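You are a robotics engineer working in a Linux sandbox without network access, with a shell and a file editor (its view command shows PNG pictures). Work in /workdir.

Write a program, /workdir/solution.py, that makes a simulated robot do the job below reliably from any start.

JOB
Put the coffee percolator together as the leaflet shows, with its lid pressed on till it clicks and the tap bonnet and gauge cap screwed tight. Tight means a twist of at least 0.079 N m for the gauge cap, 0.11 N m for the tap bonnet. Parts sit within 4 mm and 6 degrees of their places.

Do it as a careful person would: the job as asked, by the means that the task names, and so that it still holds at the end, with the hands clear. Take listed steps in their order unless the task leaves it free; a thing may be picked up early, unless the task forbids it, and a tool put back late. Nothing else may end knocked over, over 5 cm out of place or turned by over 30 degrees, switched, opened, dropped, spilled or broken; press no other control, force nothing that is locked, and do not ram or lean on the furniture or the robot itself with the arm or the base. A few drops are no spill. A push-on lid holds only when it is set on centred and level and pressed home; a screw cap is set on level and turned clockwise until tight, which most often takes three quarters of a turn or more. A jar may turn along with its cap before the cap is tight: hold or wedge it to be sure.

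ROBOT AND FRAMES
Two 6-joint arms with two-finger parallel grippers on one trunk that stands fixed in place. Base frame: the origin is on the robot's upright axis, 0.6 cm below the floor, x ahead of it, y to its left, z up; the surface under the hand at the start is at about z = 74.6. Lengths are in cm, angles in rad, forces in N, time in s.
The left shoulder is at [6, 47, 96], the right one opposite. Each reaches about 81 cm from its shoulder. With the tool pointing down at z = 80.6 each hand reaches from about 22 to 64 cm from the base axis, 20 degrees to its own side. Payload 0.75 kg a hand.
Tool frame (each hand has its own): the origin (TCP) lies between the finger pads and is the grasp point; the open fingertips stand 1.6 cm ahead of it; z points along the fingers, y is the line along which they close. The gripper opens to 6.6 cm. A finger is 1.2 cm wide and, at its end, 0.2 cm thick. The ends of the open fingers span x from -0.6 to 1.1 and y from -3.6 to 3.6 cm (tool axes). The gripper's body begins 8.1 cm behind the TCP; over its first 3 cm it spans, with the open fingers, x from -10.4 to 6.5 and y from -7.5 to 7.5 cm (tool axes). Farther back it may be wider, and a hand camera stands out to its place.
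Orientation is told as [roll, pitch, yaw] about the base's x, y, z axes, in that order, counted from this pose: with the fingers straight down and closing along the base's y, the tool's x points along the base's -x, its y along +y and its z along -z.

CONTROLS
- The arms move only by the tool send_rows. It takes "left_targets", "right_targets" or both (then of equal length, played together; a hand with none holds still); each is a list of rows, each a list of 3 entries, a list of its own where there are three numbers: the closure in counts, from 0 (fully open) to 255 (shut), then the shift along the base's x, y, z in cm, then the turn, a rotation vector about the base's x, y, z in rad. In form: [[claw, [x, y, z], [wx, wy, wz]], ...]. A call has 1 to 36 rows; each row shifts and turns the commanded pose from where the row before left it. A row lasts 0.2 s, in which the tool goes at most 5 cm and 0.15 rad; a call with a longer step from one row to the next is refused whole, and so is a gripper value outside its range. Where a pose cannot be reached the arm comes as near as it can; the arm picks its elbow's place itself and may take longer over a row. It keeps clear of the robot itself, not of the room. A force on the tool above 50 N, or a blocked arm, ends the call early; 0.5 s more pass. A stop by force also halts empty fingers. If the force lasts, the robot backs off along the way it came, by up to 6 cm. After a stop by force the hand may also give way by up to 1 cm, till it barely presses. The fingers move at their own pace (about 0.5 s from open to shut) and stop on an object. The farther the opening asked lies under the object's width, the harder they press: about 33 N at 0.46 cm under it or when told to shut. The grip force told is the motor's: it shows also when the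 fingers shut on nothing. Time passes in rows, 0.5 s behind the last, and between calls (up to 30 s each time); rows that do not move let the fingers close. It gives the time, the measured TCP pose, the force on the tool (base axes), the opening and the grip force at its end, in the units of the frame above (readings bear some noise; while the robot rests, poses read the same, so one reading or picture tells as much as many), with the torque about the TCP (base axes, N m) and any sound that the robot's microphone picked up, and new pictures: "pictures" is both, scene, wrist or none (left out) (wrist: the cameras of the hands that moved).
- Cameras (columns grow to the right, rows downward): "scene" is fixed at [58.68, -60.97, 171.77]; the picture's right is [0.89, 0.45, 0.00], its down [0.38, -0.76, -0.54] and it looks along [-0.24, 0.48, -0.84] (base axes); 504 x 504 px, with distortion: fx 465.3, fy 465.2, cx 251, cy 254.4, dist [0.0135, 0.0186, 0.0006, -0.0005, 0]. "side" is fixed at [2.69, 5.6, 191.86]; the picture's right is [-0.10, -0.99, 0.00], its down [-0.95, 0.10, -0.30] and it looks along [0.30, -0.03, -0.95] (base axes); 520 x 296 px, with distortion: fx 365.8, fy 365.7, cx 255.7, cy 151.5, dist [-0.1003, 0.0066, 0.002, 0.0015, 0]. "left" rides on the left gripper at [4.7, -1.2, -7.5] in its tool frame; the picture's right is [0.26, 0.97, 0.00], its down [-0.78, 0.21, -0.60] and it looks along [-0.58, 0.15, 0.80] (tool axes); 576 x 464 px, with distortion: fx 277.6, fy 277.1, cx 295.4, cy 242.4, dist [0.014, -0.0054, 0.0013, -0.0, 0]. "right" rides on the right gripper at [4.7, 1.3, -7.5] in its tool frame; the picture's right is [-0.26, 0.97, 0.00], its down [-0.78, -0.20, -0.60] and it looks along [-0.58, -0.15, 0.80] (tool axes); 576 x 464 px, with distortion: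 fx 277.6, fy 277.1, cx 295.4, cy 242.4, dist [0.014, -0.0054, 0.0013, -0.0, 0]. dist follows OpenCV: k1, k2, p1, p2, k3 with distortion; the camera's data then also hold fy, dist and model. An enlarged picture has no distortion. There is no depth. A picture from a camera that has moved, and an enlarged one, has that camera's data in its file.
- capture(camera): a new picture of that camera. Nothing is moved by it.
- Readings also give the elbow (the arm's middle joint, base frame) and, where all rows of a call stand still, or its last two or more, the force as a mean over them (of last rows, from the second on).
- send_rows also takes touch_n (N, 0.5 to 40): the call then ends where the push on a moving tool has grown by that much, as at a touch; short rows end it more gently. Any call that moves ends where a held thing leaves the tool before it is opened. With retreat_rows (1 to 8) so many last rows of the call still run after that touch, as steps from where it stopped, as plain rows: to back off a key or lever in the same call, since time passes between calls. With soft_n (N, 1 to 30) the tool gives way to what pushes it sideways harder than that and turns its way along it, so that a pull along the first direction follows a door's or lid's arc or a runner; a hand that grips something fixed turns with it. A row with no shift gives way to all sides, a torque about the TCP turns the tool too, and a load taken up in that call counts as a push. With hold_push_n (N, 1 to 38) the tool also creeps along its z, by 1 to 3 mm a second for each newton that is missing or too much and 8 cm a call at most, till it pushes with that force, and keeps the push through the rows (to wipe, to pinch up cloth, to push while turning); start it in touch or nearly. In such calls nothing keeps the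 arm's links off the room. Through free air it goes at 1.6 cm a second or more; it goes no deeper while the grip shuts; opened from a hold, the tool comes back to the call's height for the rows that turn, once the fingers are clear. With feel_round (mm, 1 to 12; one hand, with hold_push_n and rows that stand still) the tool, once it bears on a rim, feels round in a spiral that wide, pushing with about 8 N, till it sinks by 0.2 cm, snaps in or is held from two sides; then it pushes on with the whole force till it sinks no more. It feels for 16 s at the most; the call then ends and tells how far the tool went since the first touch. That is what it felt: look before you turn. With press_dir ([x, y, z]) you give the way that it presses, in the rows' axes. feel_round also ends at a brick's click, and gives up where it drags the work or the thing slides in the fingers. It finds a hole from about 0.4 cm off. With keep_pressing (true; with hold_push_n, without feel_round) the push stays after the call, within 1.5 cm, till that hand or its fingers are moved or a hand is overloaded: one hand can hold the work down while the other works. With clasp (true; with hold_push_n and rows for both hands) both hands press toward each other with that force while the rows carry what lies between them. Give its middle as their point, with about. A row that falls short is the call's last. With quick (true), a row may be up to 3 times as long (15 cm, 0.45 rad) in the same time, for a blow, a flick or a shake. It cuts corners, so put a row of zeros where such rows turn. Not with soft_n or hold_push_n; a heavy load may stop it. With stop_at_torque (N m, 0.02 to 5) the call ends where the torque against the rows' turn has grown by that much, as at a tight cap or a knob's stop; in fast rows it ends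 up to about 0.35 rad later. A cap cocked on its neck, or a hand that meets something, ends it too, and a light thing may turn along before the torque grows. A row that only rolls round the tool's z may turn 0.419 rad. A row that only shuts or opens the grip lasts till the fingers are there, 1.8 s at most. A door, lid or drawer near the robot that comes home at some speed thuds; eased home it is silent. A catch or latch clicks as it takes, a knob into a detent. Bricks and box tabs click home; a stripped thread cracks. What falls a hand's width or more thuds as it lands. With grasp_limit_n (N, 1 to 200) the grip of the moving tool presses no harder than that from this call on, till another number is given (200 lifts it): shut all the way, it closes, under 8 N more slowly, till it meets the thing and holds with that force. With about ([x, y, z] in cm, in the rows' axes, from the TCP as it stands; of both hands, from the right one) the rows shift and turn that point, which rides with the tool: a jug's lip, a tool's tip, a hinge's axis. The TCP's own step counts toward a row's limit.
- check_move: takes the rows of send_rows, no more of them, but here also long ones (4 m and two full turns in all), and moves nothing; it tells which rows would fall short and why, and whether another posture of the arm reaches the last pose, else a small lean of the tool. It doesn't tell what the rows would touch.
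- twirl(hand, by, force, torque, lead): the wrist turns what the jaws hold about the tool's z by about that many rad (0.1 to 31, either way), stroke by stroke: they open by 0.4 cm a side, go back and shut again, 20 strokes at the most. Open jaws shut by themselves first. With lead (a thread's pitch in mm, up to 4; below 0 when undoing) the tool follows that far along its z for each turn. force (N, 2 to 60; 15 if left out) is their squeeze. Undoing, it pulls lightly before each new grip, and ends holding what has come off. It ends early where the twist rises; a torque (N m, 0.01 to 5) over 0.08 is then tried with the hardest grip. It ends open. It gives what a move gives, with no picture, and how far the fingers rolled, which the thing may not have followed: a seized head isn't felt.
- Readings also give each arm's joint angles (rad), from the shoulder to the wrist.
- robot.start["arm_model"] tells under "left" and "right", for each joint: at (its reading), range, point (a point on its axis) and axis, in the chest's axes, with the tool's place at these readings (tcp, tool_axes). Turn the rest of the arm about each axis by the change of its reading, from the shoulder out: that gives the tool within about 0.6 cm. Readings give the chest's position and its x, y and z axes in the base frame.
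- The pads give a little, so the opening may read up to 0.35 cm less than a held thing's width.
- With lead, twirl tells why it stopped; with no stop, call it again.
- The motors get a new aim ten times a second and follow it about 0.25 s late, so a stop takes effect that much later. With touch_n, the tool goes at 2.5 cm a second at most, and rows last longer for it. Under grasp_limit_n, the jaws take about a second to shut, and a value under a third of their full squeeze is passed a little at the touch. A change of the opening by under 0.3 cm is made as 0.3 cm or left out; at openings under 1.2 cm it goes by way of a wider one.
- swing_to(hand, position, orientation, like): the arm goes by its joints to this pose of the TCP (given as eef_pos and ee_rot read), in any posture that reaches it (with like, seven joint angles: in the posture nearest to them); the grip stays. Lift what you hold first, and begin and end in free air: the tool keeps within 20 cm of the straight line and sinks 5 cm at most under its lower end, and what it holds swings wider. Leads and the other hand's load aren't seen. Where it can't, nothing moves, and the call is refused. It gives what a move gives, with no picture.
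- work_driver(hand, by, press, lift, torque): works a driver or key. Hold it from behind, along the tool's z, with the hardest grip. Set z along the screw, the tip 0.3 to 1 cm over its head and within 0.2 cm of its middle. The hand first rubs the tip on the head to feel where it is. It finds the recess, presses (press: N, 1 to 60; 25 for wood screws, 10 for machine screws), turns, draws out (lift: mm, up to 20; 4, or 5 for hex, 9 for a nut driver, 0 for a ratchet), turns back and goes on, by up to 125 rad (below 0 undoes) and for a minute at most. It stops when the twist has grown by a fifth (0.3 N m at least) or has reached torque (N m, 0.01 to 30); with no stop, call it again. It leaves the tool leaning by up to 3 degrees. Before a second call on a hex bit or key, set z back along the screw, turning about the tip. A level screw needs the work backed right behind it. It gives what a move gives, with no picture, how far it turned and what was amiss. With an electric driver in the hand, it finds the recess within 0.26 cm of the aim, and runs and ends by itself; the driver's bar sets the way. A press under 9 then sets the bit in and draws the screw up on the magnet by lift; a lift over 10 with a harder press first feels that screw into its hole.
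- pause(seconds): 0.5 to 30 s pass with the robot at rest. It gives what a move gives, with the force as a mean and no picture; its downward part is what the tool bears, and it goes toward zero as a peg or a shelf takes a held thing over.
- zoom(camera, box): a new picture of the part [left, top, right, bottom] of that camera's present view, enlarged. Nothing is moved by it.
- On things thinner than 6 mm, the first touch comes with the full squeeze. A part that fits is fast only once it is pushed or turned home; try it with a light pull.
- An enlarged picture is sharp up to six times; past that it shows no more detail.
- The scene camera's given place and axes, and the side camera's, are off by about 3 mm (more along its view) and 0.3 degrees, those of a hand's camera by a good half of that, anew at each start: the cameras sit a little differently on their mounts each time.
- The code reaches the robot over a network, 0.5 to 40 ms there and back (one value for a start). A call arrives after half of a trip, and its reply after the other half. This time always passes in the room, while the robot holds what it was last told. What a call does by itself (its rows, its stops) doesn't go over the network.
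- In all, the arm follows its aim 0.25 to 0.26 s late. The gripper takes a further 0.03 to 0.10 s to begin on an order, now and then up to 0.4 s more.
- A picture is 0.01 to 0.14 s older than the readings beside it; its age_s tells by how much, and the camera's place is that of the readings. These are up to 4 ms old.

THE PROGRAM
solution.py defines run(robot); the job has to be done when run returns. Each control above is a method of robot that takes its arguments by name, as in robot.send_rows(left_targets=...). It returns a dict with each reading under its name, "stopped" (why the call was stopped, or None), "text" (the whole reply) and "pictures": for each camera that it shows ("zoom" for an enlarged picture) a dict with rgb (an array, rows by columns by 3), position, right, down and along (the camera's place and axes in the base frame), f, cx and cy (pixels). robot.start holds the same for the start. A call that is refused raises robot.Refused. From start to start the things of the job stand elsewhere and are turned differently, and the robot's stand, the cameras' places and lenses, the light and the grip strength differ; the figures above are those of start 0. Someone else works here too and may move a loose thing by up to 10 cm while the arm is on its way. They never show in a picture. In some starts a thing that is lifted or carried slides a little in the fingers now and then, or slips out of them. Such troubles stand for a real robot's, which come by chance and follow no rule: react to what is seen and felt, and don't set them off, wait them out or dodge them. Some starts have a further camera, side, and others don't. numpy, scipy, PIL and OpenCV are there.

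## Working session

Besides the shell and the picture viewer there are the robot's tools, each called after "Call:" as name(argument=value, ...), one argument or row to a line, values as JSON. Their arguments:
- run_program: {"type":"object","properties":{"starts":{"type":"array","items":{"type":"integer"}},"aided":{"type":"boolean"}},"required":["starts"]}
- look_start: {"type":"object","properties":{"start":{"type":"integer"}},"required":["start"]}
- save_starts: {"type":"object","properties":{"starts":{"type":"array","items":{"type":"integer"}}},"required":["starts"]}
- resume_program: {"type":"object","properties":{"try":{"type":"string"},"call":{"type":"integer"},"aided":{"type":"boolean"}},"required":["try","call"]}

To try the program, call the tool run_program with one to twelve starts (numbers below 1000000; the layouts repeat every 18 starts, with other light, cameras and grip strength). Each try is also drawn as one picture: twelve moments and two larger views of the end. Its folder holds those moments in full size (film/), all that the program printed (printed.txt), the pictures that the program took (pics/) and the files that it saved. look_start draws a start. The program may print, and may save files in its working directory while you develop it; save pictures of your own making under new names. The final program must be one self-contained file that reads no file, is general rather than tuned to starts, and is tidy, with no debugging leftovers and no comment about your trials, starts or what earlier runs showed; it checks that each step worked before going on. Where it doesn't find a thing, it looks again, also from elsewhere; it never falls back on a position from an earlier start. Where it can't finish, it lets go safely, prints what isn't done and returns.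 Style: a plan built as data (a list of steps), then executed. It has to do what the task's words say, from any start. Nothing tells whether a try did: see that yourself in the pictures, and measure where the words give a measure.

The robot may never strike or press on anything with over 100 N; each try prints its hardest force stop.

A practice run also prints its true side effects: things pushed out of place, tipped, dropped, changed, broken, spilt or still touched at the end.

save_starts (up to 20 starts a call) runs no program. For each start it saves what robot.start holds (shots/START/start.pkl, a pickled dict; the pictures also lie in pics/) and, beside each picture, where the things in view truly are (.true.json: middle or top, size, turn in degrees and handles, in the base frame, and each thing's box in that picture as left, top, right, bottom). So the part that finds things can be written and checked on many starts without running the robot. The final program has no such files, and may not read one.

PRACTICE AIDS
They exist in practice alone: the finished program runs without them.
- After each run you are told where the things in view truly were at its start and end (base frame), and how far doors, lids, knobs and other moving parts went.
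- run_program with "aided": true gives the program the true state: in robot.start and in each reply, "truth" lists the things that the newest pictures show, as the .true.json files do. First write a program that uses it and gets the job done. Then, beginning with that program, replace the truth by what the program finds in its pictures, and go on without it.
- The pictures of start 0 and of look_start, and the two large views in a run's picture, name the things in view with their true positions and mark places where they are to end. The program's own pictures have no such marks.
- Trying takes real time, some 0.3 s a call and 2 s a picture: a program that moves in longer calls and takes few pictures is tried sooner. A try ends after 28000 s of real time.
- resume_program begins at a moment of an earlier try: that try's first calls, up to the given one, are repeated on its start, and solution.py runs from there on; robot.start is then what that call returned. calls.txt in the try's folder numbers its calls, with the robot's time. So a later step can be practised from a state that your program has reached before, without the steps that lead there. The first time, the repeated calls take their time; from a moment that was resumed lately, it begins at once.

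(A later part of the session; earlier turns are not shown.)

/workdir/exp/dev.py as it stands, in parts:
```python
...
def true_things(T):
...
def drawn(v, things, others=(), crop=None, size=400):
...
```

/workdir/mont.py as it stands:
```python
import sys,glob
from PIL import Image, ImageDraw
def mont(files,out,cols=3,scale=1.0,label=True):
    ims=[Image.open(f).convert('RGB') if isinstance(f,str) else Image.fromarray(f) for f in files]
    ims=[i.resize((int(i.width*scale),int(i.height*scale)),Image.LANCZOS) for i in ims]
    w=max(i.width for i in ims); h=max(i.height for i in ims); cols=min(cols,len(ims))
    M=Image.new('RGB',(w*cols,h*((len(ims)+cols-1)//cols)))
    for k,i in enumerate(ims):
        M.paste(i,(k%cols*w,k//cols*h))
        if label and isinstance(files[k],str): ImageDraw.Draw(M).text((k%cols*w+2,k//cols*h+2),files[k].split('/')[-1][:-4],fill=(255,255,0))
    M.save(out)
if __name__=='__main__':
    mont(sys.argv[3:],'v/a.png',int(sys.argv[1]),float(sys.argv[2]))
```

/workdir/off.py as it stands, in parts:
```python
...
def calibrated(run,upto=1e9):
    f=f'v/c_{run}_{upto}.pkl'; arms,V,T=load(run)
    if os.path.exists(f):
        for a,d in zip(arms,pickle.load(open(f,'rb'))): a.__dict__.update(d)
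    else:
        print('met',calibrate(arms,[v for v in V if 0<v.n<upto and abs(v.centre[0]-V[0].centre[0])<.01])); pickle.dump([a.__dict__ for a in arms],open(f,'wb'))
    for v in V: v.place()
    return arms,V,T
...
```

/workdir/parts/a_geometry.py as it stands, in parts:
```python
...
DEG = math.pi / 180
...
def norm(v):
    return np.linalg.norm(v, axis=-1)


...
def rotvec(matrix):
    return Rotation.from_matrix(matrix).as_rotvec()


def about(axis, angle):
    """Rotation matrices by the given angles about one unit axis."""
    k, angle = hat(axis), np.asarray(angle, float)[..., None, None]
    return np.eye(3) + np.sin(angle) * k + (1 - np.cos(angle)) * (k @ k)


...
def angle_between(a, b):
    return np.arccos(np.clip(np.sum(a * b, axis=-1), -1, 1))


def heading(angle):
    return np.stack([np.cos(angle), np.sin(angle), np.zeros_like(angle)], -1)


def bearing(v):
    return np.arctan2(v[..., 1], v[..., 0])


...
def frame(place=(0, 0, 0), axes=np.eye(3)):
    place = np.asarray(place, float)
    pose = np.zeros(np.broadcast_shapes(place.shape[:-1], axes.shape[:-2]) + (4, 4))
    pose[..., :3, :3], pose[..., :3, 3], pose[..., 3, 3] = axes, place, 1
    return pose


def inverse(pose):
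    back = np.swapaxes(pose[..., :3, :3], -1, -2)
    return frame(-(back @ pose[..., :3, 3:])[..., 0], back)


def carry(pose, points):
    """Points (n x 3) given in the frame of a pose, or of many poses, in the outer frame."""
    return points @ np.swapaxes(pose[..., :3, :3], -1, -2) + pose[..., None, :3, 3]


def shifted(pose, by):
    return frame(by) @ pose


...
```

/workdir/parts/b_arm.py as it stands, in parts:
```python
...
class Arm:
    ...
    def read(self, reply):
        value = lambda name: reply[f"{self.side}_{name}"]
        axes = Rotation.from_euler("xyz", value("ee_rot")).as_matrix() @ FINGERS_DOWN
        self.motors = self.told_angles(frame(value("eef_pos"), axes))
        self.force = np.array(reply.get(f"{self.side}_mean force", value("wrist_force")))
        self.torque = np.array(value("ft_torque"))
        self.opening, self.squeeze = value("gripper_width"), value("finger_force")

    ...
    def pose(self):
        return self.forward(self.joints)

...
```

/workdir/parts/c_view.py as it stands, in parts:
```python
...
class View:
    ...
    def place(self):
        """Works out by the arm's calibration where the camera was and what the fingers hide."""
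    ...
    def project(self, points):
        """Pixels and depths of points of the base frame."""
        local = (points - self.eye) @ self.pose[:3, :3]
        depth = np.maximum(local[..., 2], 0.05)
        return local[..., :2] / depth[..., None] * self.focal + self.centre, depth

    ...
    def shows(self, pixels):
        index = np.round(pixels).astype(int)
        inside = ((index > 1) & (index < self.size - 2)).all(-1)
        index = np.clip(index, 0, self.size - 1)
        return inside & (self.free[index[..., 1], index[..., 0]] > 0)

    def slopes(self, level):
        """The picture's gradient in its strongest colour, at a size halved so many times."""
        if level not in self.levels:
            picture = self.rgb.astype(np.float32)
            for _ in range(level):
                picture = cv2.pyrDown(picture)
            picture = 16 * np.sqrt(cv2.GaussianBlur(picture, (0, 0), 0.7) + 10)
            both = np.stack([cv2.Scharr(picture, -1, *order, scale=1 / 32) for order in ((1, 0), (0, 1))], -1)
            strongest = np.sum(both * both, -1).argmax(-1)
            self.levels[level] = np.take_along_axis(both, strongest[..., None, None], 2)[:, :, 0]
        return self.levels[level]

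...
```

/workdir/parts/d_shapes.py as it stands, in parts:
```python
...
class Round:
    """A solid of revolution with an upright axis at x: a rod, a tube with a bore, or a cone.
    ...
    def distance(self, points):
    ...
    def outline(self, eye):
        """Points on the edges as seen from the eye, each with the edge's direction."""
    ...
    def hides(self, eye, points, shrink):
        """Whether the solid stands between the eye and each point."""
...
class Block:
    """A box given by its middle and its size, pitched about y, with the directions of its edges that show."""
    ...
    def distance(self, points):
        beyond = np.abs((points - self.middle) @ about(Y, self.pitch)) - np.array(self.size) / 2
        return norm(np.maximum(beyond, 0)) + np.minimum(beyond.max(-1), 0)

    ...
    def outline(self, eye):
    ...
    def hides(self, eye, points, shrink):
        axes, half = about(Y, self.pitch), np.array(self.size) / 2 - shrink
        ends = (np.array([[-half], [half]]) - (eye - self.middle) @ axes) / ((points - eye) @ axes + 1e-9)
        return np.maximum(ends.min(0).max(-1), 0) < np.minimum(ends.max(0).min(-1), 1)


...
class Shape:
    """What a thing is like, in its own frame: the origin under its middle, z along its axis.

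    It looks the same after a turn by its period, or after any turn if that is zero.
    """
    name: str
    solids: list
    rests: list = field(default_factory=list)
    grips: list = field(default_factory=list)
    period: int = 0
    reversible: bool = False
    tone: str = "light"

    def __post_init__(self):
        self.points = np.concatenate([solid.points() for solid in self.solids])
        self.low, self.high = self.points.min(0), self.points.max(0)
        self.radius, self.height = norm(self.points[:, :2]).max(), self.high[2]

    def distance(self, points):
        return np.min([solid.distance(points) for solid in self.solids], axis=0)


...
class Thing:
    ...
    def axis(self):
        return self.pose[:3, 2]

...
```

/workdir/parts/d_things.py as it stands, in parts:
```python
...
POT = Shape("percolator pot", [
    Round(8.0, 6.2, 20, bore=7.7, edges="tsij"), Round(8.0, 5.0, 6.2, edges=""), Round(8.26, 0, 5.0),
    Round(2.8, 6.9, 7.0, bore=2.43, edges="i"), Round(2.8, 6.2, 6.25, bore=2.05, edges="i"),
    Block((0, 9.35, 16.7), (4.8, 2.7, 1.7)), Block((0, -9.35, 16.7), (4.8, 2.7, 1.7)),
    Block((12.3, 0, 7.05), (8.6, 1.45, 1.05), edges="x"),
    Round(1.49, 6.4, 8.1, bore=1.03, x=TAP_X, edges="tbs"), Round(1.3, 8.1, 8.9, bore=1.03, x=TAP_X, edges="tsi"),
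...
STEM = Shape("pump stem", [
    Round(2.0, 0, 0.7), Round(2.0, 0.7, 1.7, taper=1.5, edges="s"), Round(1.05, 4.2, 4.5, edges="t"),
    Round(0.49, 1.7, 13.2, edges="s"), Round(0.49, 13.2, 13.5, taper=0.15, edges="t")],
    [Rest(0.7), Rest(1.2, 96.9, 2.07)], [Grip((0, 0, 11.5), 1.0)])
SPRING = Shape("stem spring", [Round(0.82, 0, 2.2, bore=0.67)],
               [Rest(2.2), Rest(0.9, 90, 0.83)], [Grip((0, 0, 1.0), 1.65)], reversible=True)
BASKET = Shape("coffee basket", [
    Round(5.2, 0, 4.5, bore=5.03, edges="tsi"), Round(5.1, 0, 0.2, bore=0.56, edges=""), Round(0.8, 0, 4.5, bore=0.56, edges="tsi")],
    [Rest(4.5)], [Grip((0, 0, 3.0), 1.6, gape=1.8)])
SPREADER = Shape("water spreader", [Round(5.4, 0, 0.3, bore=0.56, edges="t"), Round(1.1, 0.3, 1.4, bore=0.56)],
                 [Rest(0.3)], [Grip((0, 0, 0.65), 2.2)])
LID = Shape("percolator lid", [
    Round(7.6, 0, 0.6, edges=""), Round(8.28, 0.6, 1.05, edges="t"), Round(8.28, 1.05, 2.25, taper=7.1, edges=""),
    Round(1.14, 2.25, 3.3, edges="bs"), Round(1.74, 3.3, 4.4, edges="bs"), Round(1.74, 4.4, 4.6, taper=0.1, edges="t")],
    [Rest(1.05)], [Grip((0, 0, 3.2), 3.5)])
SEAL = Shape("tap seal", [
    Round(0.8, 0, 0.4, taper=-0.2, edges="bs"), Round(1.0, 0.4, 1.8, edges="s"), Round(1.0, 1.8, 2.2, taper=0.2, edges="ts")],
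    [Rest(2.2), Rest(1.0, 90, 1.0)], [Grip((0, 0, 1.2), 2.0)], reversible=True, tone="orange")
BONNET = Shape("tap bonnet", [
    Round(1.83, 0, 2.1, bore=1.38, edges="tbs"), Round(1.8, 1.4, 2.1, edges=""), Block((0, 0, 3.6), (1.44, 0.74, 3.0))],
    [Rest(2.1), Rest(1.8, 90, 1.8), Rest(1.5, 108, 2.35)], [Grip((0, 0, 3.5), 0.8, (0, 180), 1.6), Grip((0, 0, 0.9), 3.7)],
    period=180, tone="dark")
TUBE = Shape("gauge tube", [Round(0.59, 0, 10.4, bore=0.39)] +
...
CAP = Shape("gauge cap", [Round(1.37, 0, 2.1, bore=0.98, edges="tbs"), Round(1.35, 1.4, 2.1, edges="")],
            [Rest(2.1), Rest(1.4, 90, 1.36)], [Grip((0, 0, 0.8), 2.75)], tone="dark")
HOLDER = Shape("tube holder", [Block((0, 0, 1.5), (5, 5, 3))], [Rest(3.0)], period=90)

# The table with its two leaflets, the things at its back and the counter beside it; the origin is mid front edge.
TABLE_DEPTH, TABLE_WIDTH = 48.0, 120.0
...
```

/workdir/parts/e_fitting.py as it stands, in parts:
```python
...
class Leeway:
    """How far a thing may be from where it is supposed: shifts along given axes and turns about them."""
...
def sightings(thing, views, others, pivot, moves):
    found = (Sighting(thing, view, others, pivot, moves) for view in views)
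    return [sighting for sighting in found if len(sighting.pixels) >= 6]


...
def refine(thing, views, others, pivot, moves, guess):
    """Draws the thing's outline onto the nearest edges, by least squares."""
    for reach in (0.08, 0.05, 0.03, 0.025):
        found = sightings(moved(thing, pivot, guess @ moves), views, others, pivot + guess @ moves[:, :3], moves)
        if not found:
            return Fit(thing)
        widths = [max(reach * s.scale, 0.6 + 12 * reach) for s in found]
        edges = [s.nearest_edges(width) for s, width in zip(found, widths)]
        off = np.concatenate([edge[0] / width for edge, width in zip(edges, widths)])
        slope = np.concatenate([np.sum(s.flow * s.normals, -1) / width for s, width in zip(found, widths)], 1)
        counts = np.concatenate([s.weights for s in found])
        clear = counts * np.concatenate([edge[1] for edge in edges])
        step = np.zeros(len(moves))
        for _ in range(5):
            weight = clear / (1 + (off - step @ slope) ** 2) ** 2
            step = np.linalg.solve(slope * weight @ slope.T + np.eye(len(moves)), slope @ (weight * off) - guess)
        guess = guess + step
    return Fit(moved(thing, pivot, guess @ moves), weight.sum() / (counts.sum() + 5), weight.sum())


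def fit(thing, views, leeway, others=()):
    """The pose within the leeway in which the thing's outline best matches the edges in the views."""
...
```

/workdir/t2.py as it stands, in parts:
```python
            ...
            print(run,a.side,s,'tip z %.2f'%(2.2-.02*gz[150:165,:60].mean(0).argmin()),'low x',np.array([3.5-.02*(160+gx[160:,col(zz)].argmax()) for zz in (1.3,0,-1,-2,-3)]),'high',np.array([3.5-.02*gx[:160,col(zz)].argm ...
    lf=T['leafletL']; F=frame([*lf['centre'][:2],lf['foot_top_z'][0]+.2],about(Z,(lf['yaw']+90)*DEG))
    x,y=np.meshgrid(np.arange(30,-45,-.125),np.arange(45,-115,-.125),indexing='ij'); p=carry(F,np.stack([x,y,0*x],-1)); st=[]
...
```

```bash
cd /workdir && python3 - <<'E'
s=open('parts/d_things.py').read()
s=s[:s.index('# The table with its two')]+'''# The table with its two leaflets, and the room to keep out of around them; the origin is mid front edge.
TABLE_DEPTH, TABLE_WIDTH = 46.0, 119.8
BENCH = Shape("table", [
    Block((37, 0, -0.02), (74, TABLE_WIDTH, 0.04), edges="xy"), Block((36.6, -37, 0.15), (19.2, 42.1, 0.3), edges="xy"),
    Block((35.3, 37, 13.5), (0.2, 42.1, 30.1), 30 * DEG, edges="yz"),
    Block((38.7, -37, 13.5), (0.2, 42.1, 30.1), -30 * DEG, edges="yz")])
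SURROUNDINGS = Shape("surroundings", BENCH.solids[1:] + [
    Block((42, 37, 8), (10, 42, 16)), Block((37, -37, 11), (17, 28, 22)), Block((61, 0, 5), (28, 120, 10)),
    Block((48, -10.5, 6), (6, 6, 12)), Block((45, 93, 0), (90, 60, 40))])
'''
open('parts/d_things.py','w').write(s)
E
cat > parts/e_search.py <<'E'


# --------------------------------------------------------------------------- finding things on the table

CELL = 0.2
SURE = 0.3


def find_bench(views, arms):
    """The table stands before the robot, some way below its shoulders."""
    below = arms[0].shoulder[2] - 22
    rough = [fit(Thing(BENCH, frame((x, y, below))), views[::2], Leeway((3, 3, 0.8), (0, 0, 0.08)))
             for x in (24, 32) for y in (-8, 0, 8)]
    return fit(max(rough, key=lambda result: result.share).thing, views, Leeway((0.5, 0.5, 0.4), (0, 0, 0.01)))


def best_views(thing, views, others, count):
    """The views that show the thing largest."""
    def size(view):
        pixels, depth = view.project(points)
        shown = view.shows(pixels)
        for other in others:
            shown &= ~other.hides(view.eye, points)
        return np.mean(shown * view.focal[0] / depth)

    points = carry(thing.pose, thing.shape.points[::1 + len(thing.shape.points) // 40])
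    return sorted(views, key=size, reverse=True)[:count]


def resting_leeway(thing, shift):
    """The freedom of a thing that stands or lies on the table."""
    spin = min(0.15, 2 * shift / thing.shape.radius) if thing.shape.period else 0
    if thing.axis[2] > 0.9:
        return Leeway((shift, shift, 0.15), (0, 0, spin))
    return Leeway((shift, shift, 0.15), (spin, 0.03, 0.1), frame(thing.middle, about(Z, bearing(thing.axis))))


def tone_of(thing, views):
    """Whether the thing looks orange, darker than the table around it, or light."""
    solid = thing.shape.solids[0]
    core = thing.place + thing.axis * min(solid.high, 2.0) / 2
    if thing.shape.reversible:
        core = thing.middle
    ring = heading(np.linspace(0, math.tau, 12, endpoint=False))
    inside, outside = [], []
    for view in views:
        for colours, points in ((inside, core + 0.4 * ring), (outside, core + (solid.radius + 2.5) * ring)):
            pixels = view.project(points)[0]
            column, row = pixels[view.shows(pixels)].round().astype(int).T
            colours.extend(view.rgb[row, column])
    if not inside or not outside:
        return None
    colour, around = np.median(inside, axis=0), np.median(outside, axis=0)
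    if colour[0] > 1.2 * colour[1] and colour[0] > 1.5 * colour[2] + 15:
        return "orange"
    return "dark" if np.percentile(np.mean(inside, axis=1), 35) < 0.5 * around.mean() else "light"


class TableMap:
    """The table seen from above: the edges on which the views agree, at any height over it."""

    def __init__(self, bench, views):
        self.bench, self.views, self.layers = bench, views, {}
        x, y = np.meshgrid(np.arange(-6, TABLE_DEPTH + 4, CELL), np.arange(-TABLE_WIDTH / 2 - 4, TABLE_WIDTH / 2 + 4, CELL))
        self.points = carry(bench.pose, np.stack([x, y, 0 * x], -1))
        self.on_table = (x > 0) & (x < TABLE_DEPTH) & (np.abs(y) < TABLE_WIDTH / 2)

    def edges(self, height):
        """Complex numbers with the clearness of each cell's edge and twice the angle of its normal."""
        if height not in self.layers:
            total, count = 0, 1.0
            for view in self.views:
                pixels, depth = view.project(self.points + height * Z)
                plan = cv2.remap(view.rgb, pixels.astype(np.float32), None, cv2.INTER_LINEAR)
                plan = 16 * np.sqrt(plan.astype(np.float32) + 10)
                slope = (cv2.Scharr(plan, -1, 1, 0) + 1j * cv2.Scharr(plan, -1, 0, 1)) / 32
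                weight = view.shows(pixels) * np.minimum(25 / depth, 1.5) ** 2
                total = total + weight * np.sum(slope ** 2, -1) / (np.sum(np.abs(slope) ** 2, -1) + 150)
                count = count + weight
            self.layers[height] = ndimage.gaussian_filter(total / count, 0.6)
        return self.layers[height]

    def match(self, thing, height):
        """How well the thing's outline from above matches with its middle on each cell."""
        eye = thing.middle + [0.1, 0, 1e4]
        points, directions = thing.outline(eye)
        used = ~thing.hides(eye, points) & ((np.abs(points[:, 2] - height) < 0.05) | (thing.axis[2] < 0.9))
        used &= np.abs(directions[:, 2]) < 0.5
        column, row = np.round((points[used] - thing.middle)[:, :2] / CELL).astype(int).T
        half = max(np.abs(column).max(), np.abs(row).max())
        stamp = np.zeros((2 * half + 1, 2 * half + 1), complex)
        np.add.at(stamp, (row + half, column + half), -np.exp(2j * bearing(directions[used])) / used.sum())
        edges = self.edges(height)
        return cv2.filter2D(edges.real, -1, stamp.real) + cv2.filter2D(edges.imag, -1, stamp.imag)

    def likely_things(self, shape, rest, free, count):
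        yaws = np.arange(0, 360 if rest.tilt else 90 if shape is HOLDER else 1, 10) * DEG
        things = [Thing(shape, frame(rest.height * Z, axes)) for axes in about(Z, yaws) @ about(Y, rest.tilt * DEG)]
        matches = np.array([self.match(thing, rest.outline) * free for thing in things])
        for _ in range(count):
            k, row, column = np.unravel_index(matches.argmax(), matches.shape)
            spot = frame(self.points[row, column], self.bench.pose[:3, :3])
            yield Thing(shape, spot @ shifted(things[k].pose, things[k].middle * [-1, -1, 0]))
            matches[np.cos(yaws - yaws[k]) > 0.8, max(row - 8, 0):row + 9, max(column - 8, 0):column + 9] = 0

    def find(self, shape, others):
        """The best match for the shape anywhere on the table where no other thing is."""
        taken = [thing.distance(self.points + height * Z) < 0.5 for thing in others for height in (0.1, 1.0)]
        free = self.on_table & ~ndimage.binary_fill_holes(np.any(taken, axis=0))
        results = []
        for rest in shape.rests:
            for thing in self.likely_things(shape, rest, free, 1 if shape is POT else 4):
                views = best_views(thing, self.views, others, 8)
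                result = fit(best_spin(thing, views, others), views, resting_leeway(thing, 0.25), others)
                if shape.radius < 3 and tone_of(result.thing, views) != shape.tone:
                    result.share *= 0.8 if shape.tone == "light" else 0.5
                results.append(result)
        self.results = results
        return max(results, key=lambda result: result.share)


def best_spin(thing, views, others):
    """The thing turned about its own axis as the views suggest."""
    if not thing.shape.period:
        return thing

    def support(turned):
        found = sightings(turned, views, others, turned.place, np.zeros((1, 6)))
        return sum(s.support(np.zeros((1, 1)), 0.3 * step * thing.shape.radius * s.scale)[0] for s in found) / (
            sum(s.weights.sum() for s in found) + 1)

    step = min(0.25, 1.2 / thing.shape.radius)
    spins = frame(axes=about(Z, np.arange(0, thing.shape.period * DEG, step)))
    return max((Thing(thing.shape, pose) for pose in thing.pose @ spins), key=support)
E
cat > t1.py <<'E'
from off import *
for run in sys.argv[1:]:
    arms,V,T=calibrated(run,16); V=[v for v in V if 0<v.n<16]; W=true_things(T)
    t=time.time(); b=find_bench(V,arms); print(run,b.thing.place,rotvec(b.thing.pose[:3,:3])/DEG,round(b.share,2),round(time.time()-t,1),T[POT.name]['foot_top_z'])
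    M=TableMap(b.thing,V); others=[Thing(SURROUNDINGS,b.thing.pose)]
    for sh in (POT,LID,BASKET,SPREADER,HOLDER,STEM,SEAL,BONNET,CAP,SPRING):
        t=time.time(); r=M.find(sh,others); others.append(r.thing)
        print('  %-15s'%sh.name,r.thing.middle-W[sh].middle,'ang %.1f'%(angle_between(r.thing.pose[:3,0 if sh is POT else 2],W[sh].pose[:3,0 if sh is POT else 2])/DEG),' '.join('%.2f%s'%(x.share,'*' if norm(x.thing.middle-W[sh].middle)<1.5 else '') for x in M.results),'%.1fs'%(time.time()-t))
E
python3 t1.py 012_start0 012_start4 & python3 t1.py 012_start8 009_start15 > v/o.txt; wait; cat v/o.txt
```

```text
met 981
012_start8 [28.17 -4.9  74.64] [0.   0.   1.26] 0.39 8.1 [74.6, 94.6]
  percolator pot  [-0.34 -0.41  0.09] ang 178.7 0.29* 6.1s
  percolator lid  [-0.33 -0.32  0.12] ang 0.0 0.61* 0.10 0.09 0.09 1.8s
  coffee basket   [ 0.03 -0.26  0.05] ang 0.0 0.32* 0.17 0.11 0.14 2.0s
  water spreader  [ 0.17 -0.24  0.08] ang 0.0 0.53* 0.12 0.13 0.17 2.0s
  tube holder     [-0.42 -0.35  0.13] ang 0.0 0.55* 0.15 0.23* 0.26 3.0s
  pump stem       [ 0.01 -0.24  0.08] ang 0.0 0.54* 0.07 0.08 0.13 0.21 0.17 0.20 0.10 4.8s
  tap seal        [-0.44 -0.29  0.06] ang 0.0 0.60* 0.14 0.10 0.00 0.11 0.10 0.21* 0.21* 4.1s
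  tap bonnet      [-0.58 -0.27  0.06] ang 1.4 0.12 0.17 0.29 0.18 0.20 0.16 0.44* 0.17 0.29* 0.15 0.13 0.16 11.1s
  gauge cap       [-0.2  -0.15 -0.07] ang 0.0 0.22* 0.00 0.00 0.13 0.10* 0.09* 0.08* 0.08* 3.5s
  stem spring     [22.58 56.27 -0.01] ang 0.0 0.23* 0.00 0.00 0.42 0.28 0.09 0.19 0.27 3.6s
met 1256
009_start15 [30.14  7.47 74.56] [0.   0.   5.79] 0.37 7.7 [74.5, 94.5]
  percolator pot  [-0.11  0.79  0.14] ang 179.2 0.26* 6.0s
  percolator lid  [0.46 0.68 0.18] ang 0.0 0.47* 0.10 0.16* 0.09 1.9s
  coffee basket   [-0.23  0.57  0.35] ang 0.0 0.25* 0.17 0.09 0.09 1.9s
  water spreader  [15.76 20.14  0.09] ang 0.0 0.37* 0.15 0.11 0.44 1.8s
  tube holder     [0.75 0.64 0.19] ang 0.0 0.44* 0.21 0.20* 0.20 2.7s
  pump stem       [0.14 0.47 0.09] ang 0.0 0.45* 0.07 0.07 0.06 0.13 0.20 0.28 0.14 4.4s
  tap seal        [-0.7  38.16 -0.2 ] ang 0.0 0.13 0.11 0.06 0.00 0.11 0.11 0.10 0.10 3.8s
  tap bonnet      [0.97 0.69 0.04] ang 1.5 0.06 0.19 0.17 0.06 0.20 0.19 0.18 0.42* 0.12 0.15 0.11 0.34* 10.0s
  gauge cap       [13.69 76.39 -0.07] ang 0.0 0.26* 0.48 0.50 0.07 0.11* 0.11* 0.10* 0.10* 3.5s
  stem spring     [24.5  11.06 -0.2 ] ang 0.0 0.14 0.00 0.13 0.28 0.25 0.24 0.22 0.21 3.6sTraceback (most recent call last):
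  File "/workdir/t1.py", line 1, in <module>
    from off import *
  File "/workdir/off.py", line 3, in <module>
    if os.path.exists("v/a.png"): os.remove("v/a.png")
                                  ~~~~~~~~~^^^^^^^^^^^
FileNotFoundError: [Errno 2] No such file or directory: 'v/a.png'
```

```bash
cd /workdir && sed -i 's#^if os.path.exists("v/a.png"): os.remove("v/a.png")#os.system("rm -f v/a.png")#' off.py && cat > t2.py <<'E'
from off import *
arms,V,T=calibrated('009_start15',16); V=[v for v in V if 0<v.n<16]; W=true_things(T)
b=Thing(BENCH,frame((30.14,7.47,74.56),about(Z,5.79*DEG))); M=TableMap(b,V); e=np.abs(M.edges(2.2)).T[::-1,::-1]
top=cv2.resize((255*e/e.max()).astype('u1'),None,fx=2,fy=2); ims=[]
for sh,o in((SEAL,(.7,.65,.1)),(CAP,(.7,.65,.1)),(SPRING,(0,.5,.1))):
    t=Thing(sh,shifted(W[sh].pose,o)); print(carry(inverse(b.pose),t.place[None])); vs=best_views(t,V,[W[POT]],8); r=fit(t,vs,resting_leeway(t,.25)); print(r.share,tone_of(r.thing,vs))
    ims+=[drawn(v,[r.thing],crop=1.3,size=160) for v in vs]
mont(ims,'v/b.png',8); im=cv2.imread('v/b.png'); cv2.imwrite('v/a.png',np.r_[np.dstack([top]*3)[:,:1278],im[:,:1278]])
E
python3 t2.py
```

```text
[[  1.01 -25.35   0.04]]
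0.4968481878213044 orange
[[  9.02 -42.45   0.09]]
0.5293353323120465 light
[[ 3.4  12.15  0.04]]
0.2799426293601777 light
```

View /workdir/v/a.png

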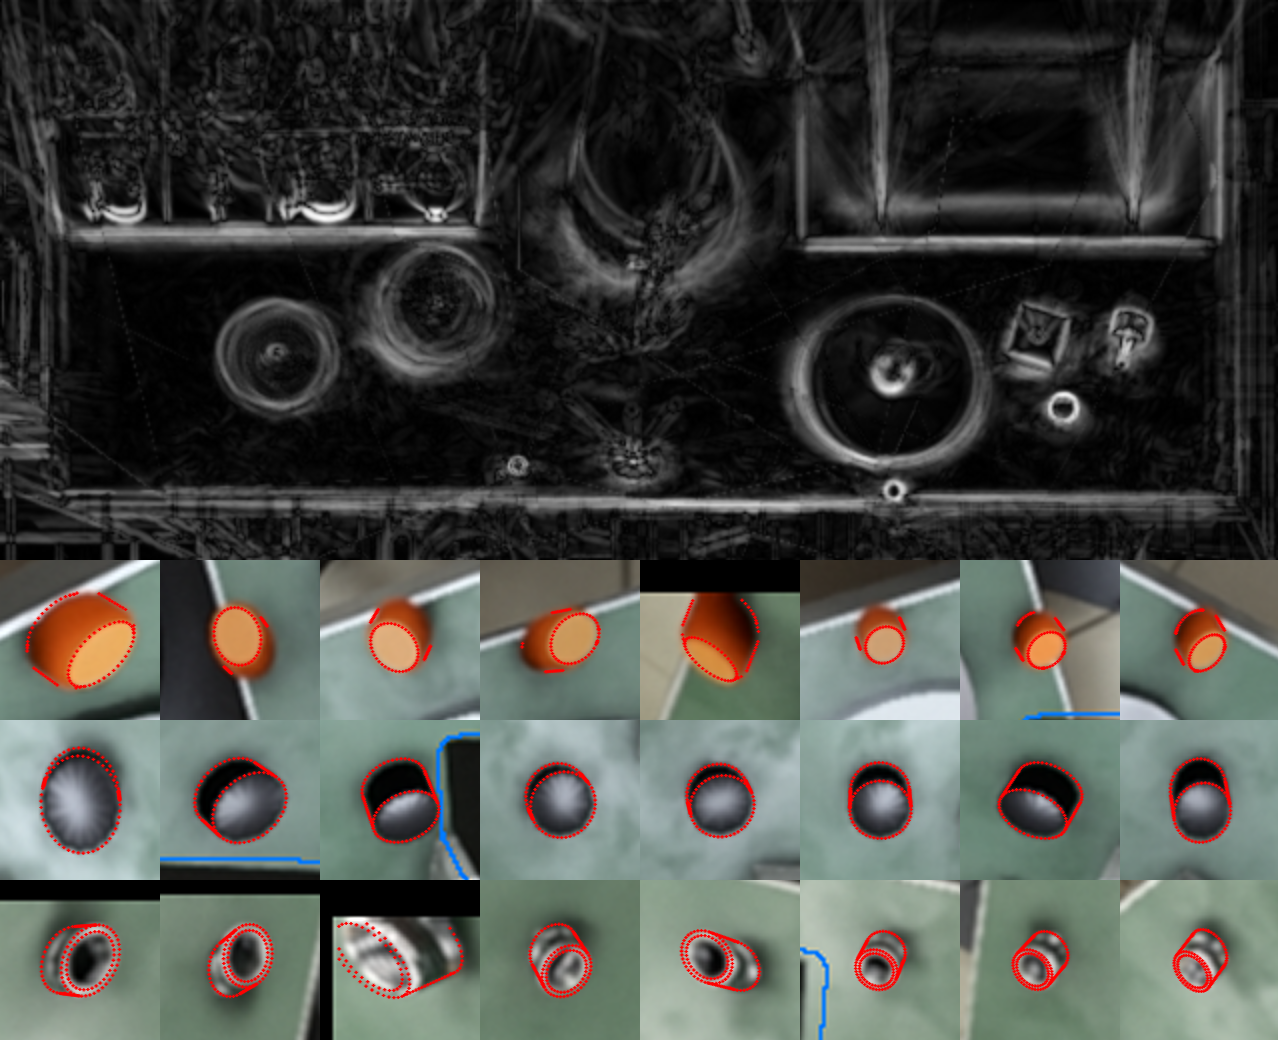

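```bash
cd /workdir && python3 - <<'E'
s=open('parts/e_search.py').read()
a,b=s.index('def tone_of'),s.index('class TableMap')
s=s[:a]+'''def has_its_colour(thing, views):
    """Whether the thing looks orange or black if it should, and not orange otherwise."""
    body = 0.85 * (carry(thing.pose, thing.shape.points) - thing.middle) + thing.middle
    ring = thing.place + (thing.shape.radius + 3) * heading(np.arange(0, math.tau, 0.5))
    inside, outside = [], []
    for view in views:
        for colours, points in ((inside, body), (outside, ring)):
            pixels = view.project(points)[0]
            column, row = pixels[view.shows(pixels)].round().astype(int).T
            colours.extend(view.rgb[row, column])
    if not inside or not outside:
        return False
    red, green, blue = np.median(inside, axis=0)
    if thing.shape.colour == "black":
        return np.percentile(np.max(inside, axis=1), 15) < 0.4 * np.percentile(outside, 70)
    return (red > 1.25 * green and red > 1.6 * blue + 15) == (thing.shape.colour == "orange")


'''+s[b:]
s=s.replace('''        self.on_table = (x > 0) & (x < TABLE_DEPTH) & (np.abs(y) < TABLE_WIDTH / 2)
''','''        covered = Thing(SURROUNDINGS, bench.pose).hides(1e4 * Z, self.points.reshape(-1, 3)).reshape(x.shape)
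        self.on_table = (x > 0) & (np.abs(y) < TABLE_WIDTH / 2) & ~covered
''')
s=s.replace('''                if shape.radius < 3 and tone_of(result.thing, views) != shape.tone:
                    result.share *= 0.8 if shape.tone == "light" else 0.5
''','''                if not has_its_colour(result.thing, views):
                    result.share /= 3
''')
s=s.replace('''        return sum(s.support(np.zeros((1, 1)), 0.3 * step * thing.shape.radius * s.scale)[0] for s in found) / (
            sum(s.weights.sum() for s in found) + 1)

    step = min(0.25, 1.2 / thing.shape.radius)''','''        return sum(s.support(np.zeros((1, 1)), 0.3 * step * thing.shape.radius * s.scale)[0] - 0.15 * s.weights.sum()
                   for s in found)

    step = min(0.25, 0.8 / thing.shape.radius)''')
open('parts/e_search.py','w').write(s)
s=open('parts/d_shapes.py').read()
s=s.replace('    tone: str = "light"','    colour: str = ""'); open('parts/d_shapes.py','w').write(s)
s=open('parts/d_things.py').read()
s=s.replace('tone="dark"','colour="black"').replace('tone="orange"','colour="orange"').replace('Round(1.0, 0.4, 1.8, edges="s")','Round(1.0, 0.4, 1.8, edges="bs")'); open('parts/d_things.py','w').write(s)
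s=open('parts/e_fitting.py').read()
s=s.replace("weight.sum() / (counts.sum() + 5)","weight.sum() / max(counts.sum(), 25 * len(views))"); open('parts/e_fitting.py','w').write(s)
s=open('parts/c_view.py').read()
s=s.replace('''            picture = 16 * np.sqrt(cv2.GaussianBlur(picture, (0, 0), 0.7) + 10)
            both = np.stack([cv2.Scharr(picture, -1, *order, scale=1 / 32) for order in ((1, 0), (0, 1))], -1)
''','''            picture, gain = cv2.GaussianBlur(picture, (0, 0), 0.7), 0.25 / np.sqrt(cv2.blur(picture, (15, 15)) + 10)
            both = np.stack([gain * cv2.Scharr(picture, -1, *order) for order in ((1, 0), (0, 1))], -1)
''')
open('parts/c_view.py','w').write(s)
E
export OMP_NUM_THREADS=1 OPENBLAS_NUM_THREADS=1; python3 t1.py 012_start0 012_start4 & python3 t1.py 012_start8 009_start15 > v/o.txt; wait; cat v/o.txt
```

```text
met 920
012_start0 [26.98  0.73 75.08] [ 0.    0.   -1.58] 0.39 7.8 [74.6, 94.6]
  percolator pot  [-0.2   0.22  0.43] ang 0.5 0.35* 9.2s
  percolator lid  [0.28 0.17 0.37] ang 0.0 0.55* 0.11 0.10 0.46* 1.9s
  coffee basket   [-0.13  0.12  0.38] ang 0.0 0.33* 0.10 0.11 0.10 2.3s
  water spreader  [-0.28  0.06  0.53] ang 0.0 0.55* 0.23 0.15 0.09 2.0s
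  tube holder     [0.52 0.21 0.32] ang 0.0 0.61* 0.59* 0.28* 0.19 3.3s
  pump stem       [-0.28  0.    0.34] ang 0.0 0.49* 0.09 0.11 0.09 0.24 0.15 0.14 0.21 5.3s
  tap seal        [0.53 0.12 0.23] ang 0.0 0.82* 0.09 0.09 0.06 0.07 0.07 0.26* 0.06 4.4s
  tap bonnet      [0.37 0.04 0.24] ang 1.4 0.18* 0.12 0.12 0.13 0.54* 0.28 0.26 0.06 0.34* 0.07 0.21 0.22 11.7s
  gauge cap       [0.52 0.1  0.26] ang 0.0 0.66* 0.07 0.13 0.02 0.23* 0.23* 0.25* 0.25* 3.9s
  stem spring     [-0.04 -0.12  0.34] ang 0.0 0.33* 0.11 0.09 0.16 0.31* 0.33* 0.22* 0.08 3.9s
met 1003
012_start4 [32.44  2.9  74.44] [0.   0.   4.71] 0.42 7.9 [74.2, 94.2]
  percolator pot  [0.82 0.31 0.33] ang 0.1 0.33* 8.0s
  percolator lid  [0.7  0.31 0.28] ang 0.0 0.51* 0.09* 0.10 0.12 1.8s
  coffee basket   [0.61 0.25 0.34] ang 0.0 0.34* 0.09* 0.09 0.07 2.0s
  water spreader  [0.53 0.21 0.24] ang 0.0 0.53* 0.18 0.15 0.14 1.8s
  tube holder     [0.76 0.33 0.32] ang 0.0 0.60* 0.60* 0.31* 0.32* 2.9s
  pump stem       [0.62 0.2  0.15] ang 0.0 0.49* 0.10 0.12 0.08 0.19 0.18 0.19 0.19 4.3s
  tap seal        [0.6  0.34 0.31] ang 0.0 0.55* 0.09 0.09 0.07 0.21* 0.06 0.06 0.07 4.1s
  tap bonnet      [0.64 0.35 0.34] ang 0.8 0.11 0.16 0.12* 0.13 0.34* 0.18 0.17 0.22 0.29* 0.04 0.05 0.05 10.9s
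  gauge cap       [0.8  0.35 0.29] ang 0.0 0.57* 0.04 0.03 0.03 0.28* 0.28* 0.22* 0.22* 3.6s
  stem spring     [0.57 0.24 0.32] ang 0.0 0.32* 0.11 0.10 0.14 0.09 0.16* 0.30 0.18 3.6s
012_start8 [28.18 -4.9  74.64] [0.   0.   1.26] 0.41 7.9 [74.6, 94.6]
  percolator pot  [-0.35 -0.41  0.13] ang 1.0 0.34* 9.1s
  percolator lid  [-0.33 -0.33  0.11] ang 0.0 0.63* 0.10 0.09 0.09 2.0s
  coffee basket   [ 0.02 -0.27  0.11] ang 0.0 0.35* 0.10 0.08 0.11 2.3s
  water spreader  [ 0.18 -0.24  0.07] ang 0.0 0.58* 0.12 0.13 0.18 2.0s
  tube holder     [-0.41 -0.35  0.12] ang 0.0 0.56* 0.23* 0.26 0.12 3.0s
  pump stem       [ 0.01 -0.24  0.08] ang 0.0 0.54* 0.09 0.11 0.06 0.22 0.21 0.19 0.08 4.9s
  tap seal        [-0.44 -0.28  0.05] ang 0.0 0.68* 0.09 0.05 0.05 0.05 0.06 0.06 0.22* 4.7s
  tap bonnet      [-0.58 -0.26  0.06] ang 0.9 0.12 0.18 0.11* 0.03 0.47* 0.05 0.06 0.06 0.34* 0.06 0.17 0.05 12.0s
  gauge cap       [-0.2  -0.15 -0.04] ang 0.0 0.49* 0.04 0.02 0.03 0.19* 0.19* 0.16* 0.16* 4.0s
  stem spring     [-0.1  -0.2   0.03] ang 0.0 0.30* 0.09 0.10 0.05 0.09 0.20 0.24 0.17* 4.2s
009_start15 [30.15  7.48 74.57] [0.   0.   5.79] 0.39 8.0 [74.5, 94.5]
  percolator pot  [-0.12  0.78  0.17] ang 0.5 0.30* 8.5s
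  percolator lid  [0.46 0.67 0.19] ang 0.0 0.49* 0.10 0.15* 0.09 1.7s
  coffee basket   [-0.25  0.57  0.28] ang 0.0 0.27* 0.09 0.08 0.08 2.1s
  water spreader  [-0.53  0.5   0.17] ang 0.0 0.43* 0.13 0.11 0.07 1.9s
  tube holder     [0.78 0.65 0.12] ang 0.0 0.46* 0.22* 0.20* 0.20 2.8s
  pump stem       [0.14 0.46 0.09] ang 0.0 0.46* 0.09 0.09 0.08 0.15 0.22 0.28 0.18 4.3s
  tap seal        [ 10.13 -15.83  -0.07] ang 0.0 0.08 0.08 0.04 0.04 0.06 0.05 0.06 0.06 4.1s
  tap bonnet      [0.98 0.68 0.06] ang 1.0 0.17 0.12* 0.02 0.12 0.46* 0.21 0.06 0.15 0.38* 0.14 0.03 0.18 10.8s
  gauge cap       [ 6.36 -3.99 -0.16] ang 0.0 0.04 0.11 0.03 0.05 0.05 0.05 0.05 0.05 3.8s
  stem spring     [-0.1   0.36  0.35] ang 0.0 0.29* 0.08 0.13 0.09 0.15 0.19 0.22 0.05 3.9s
```

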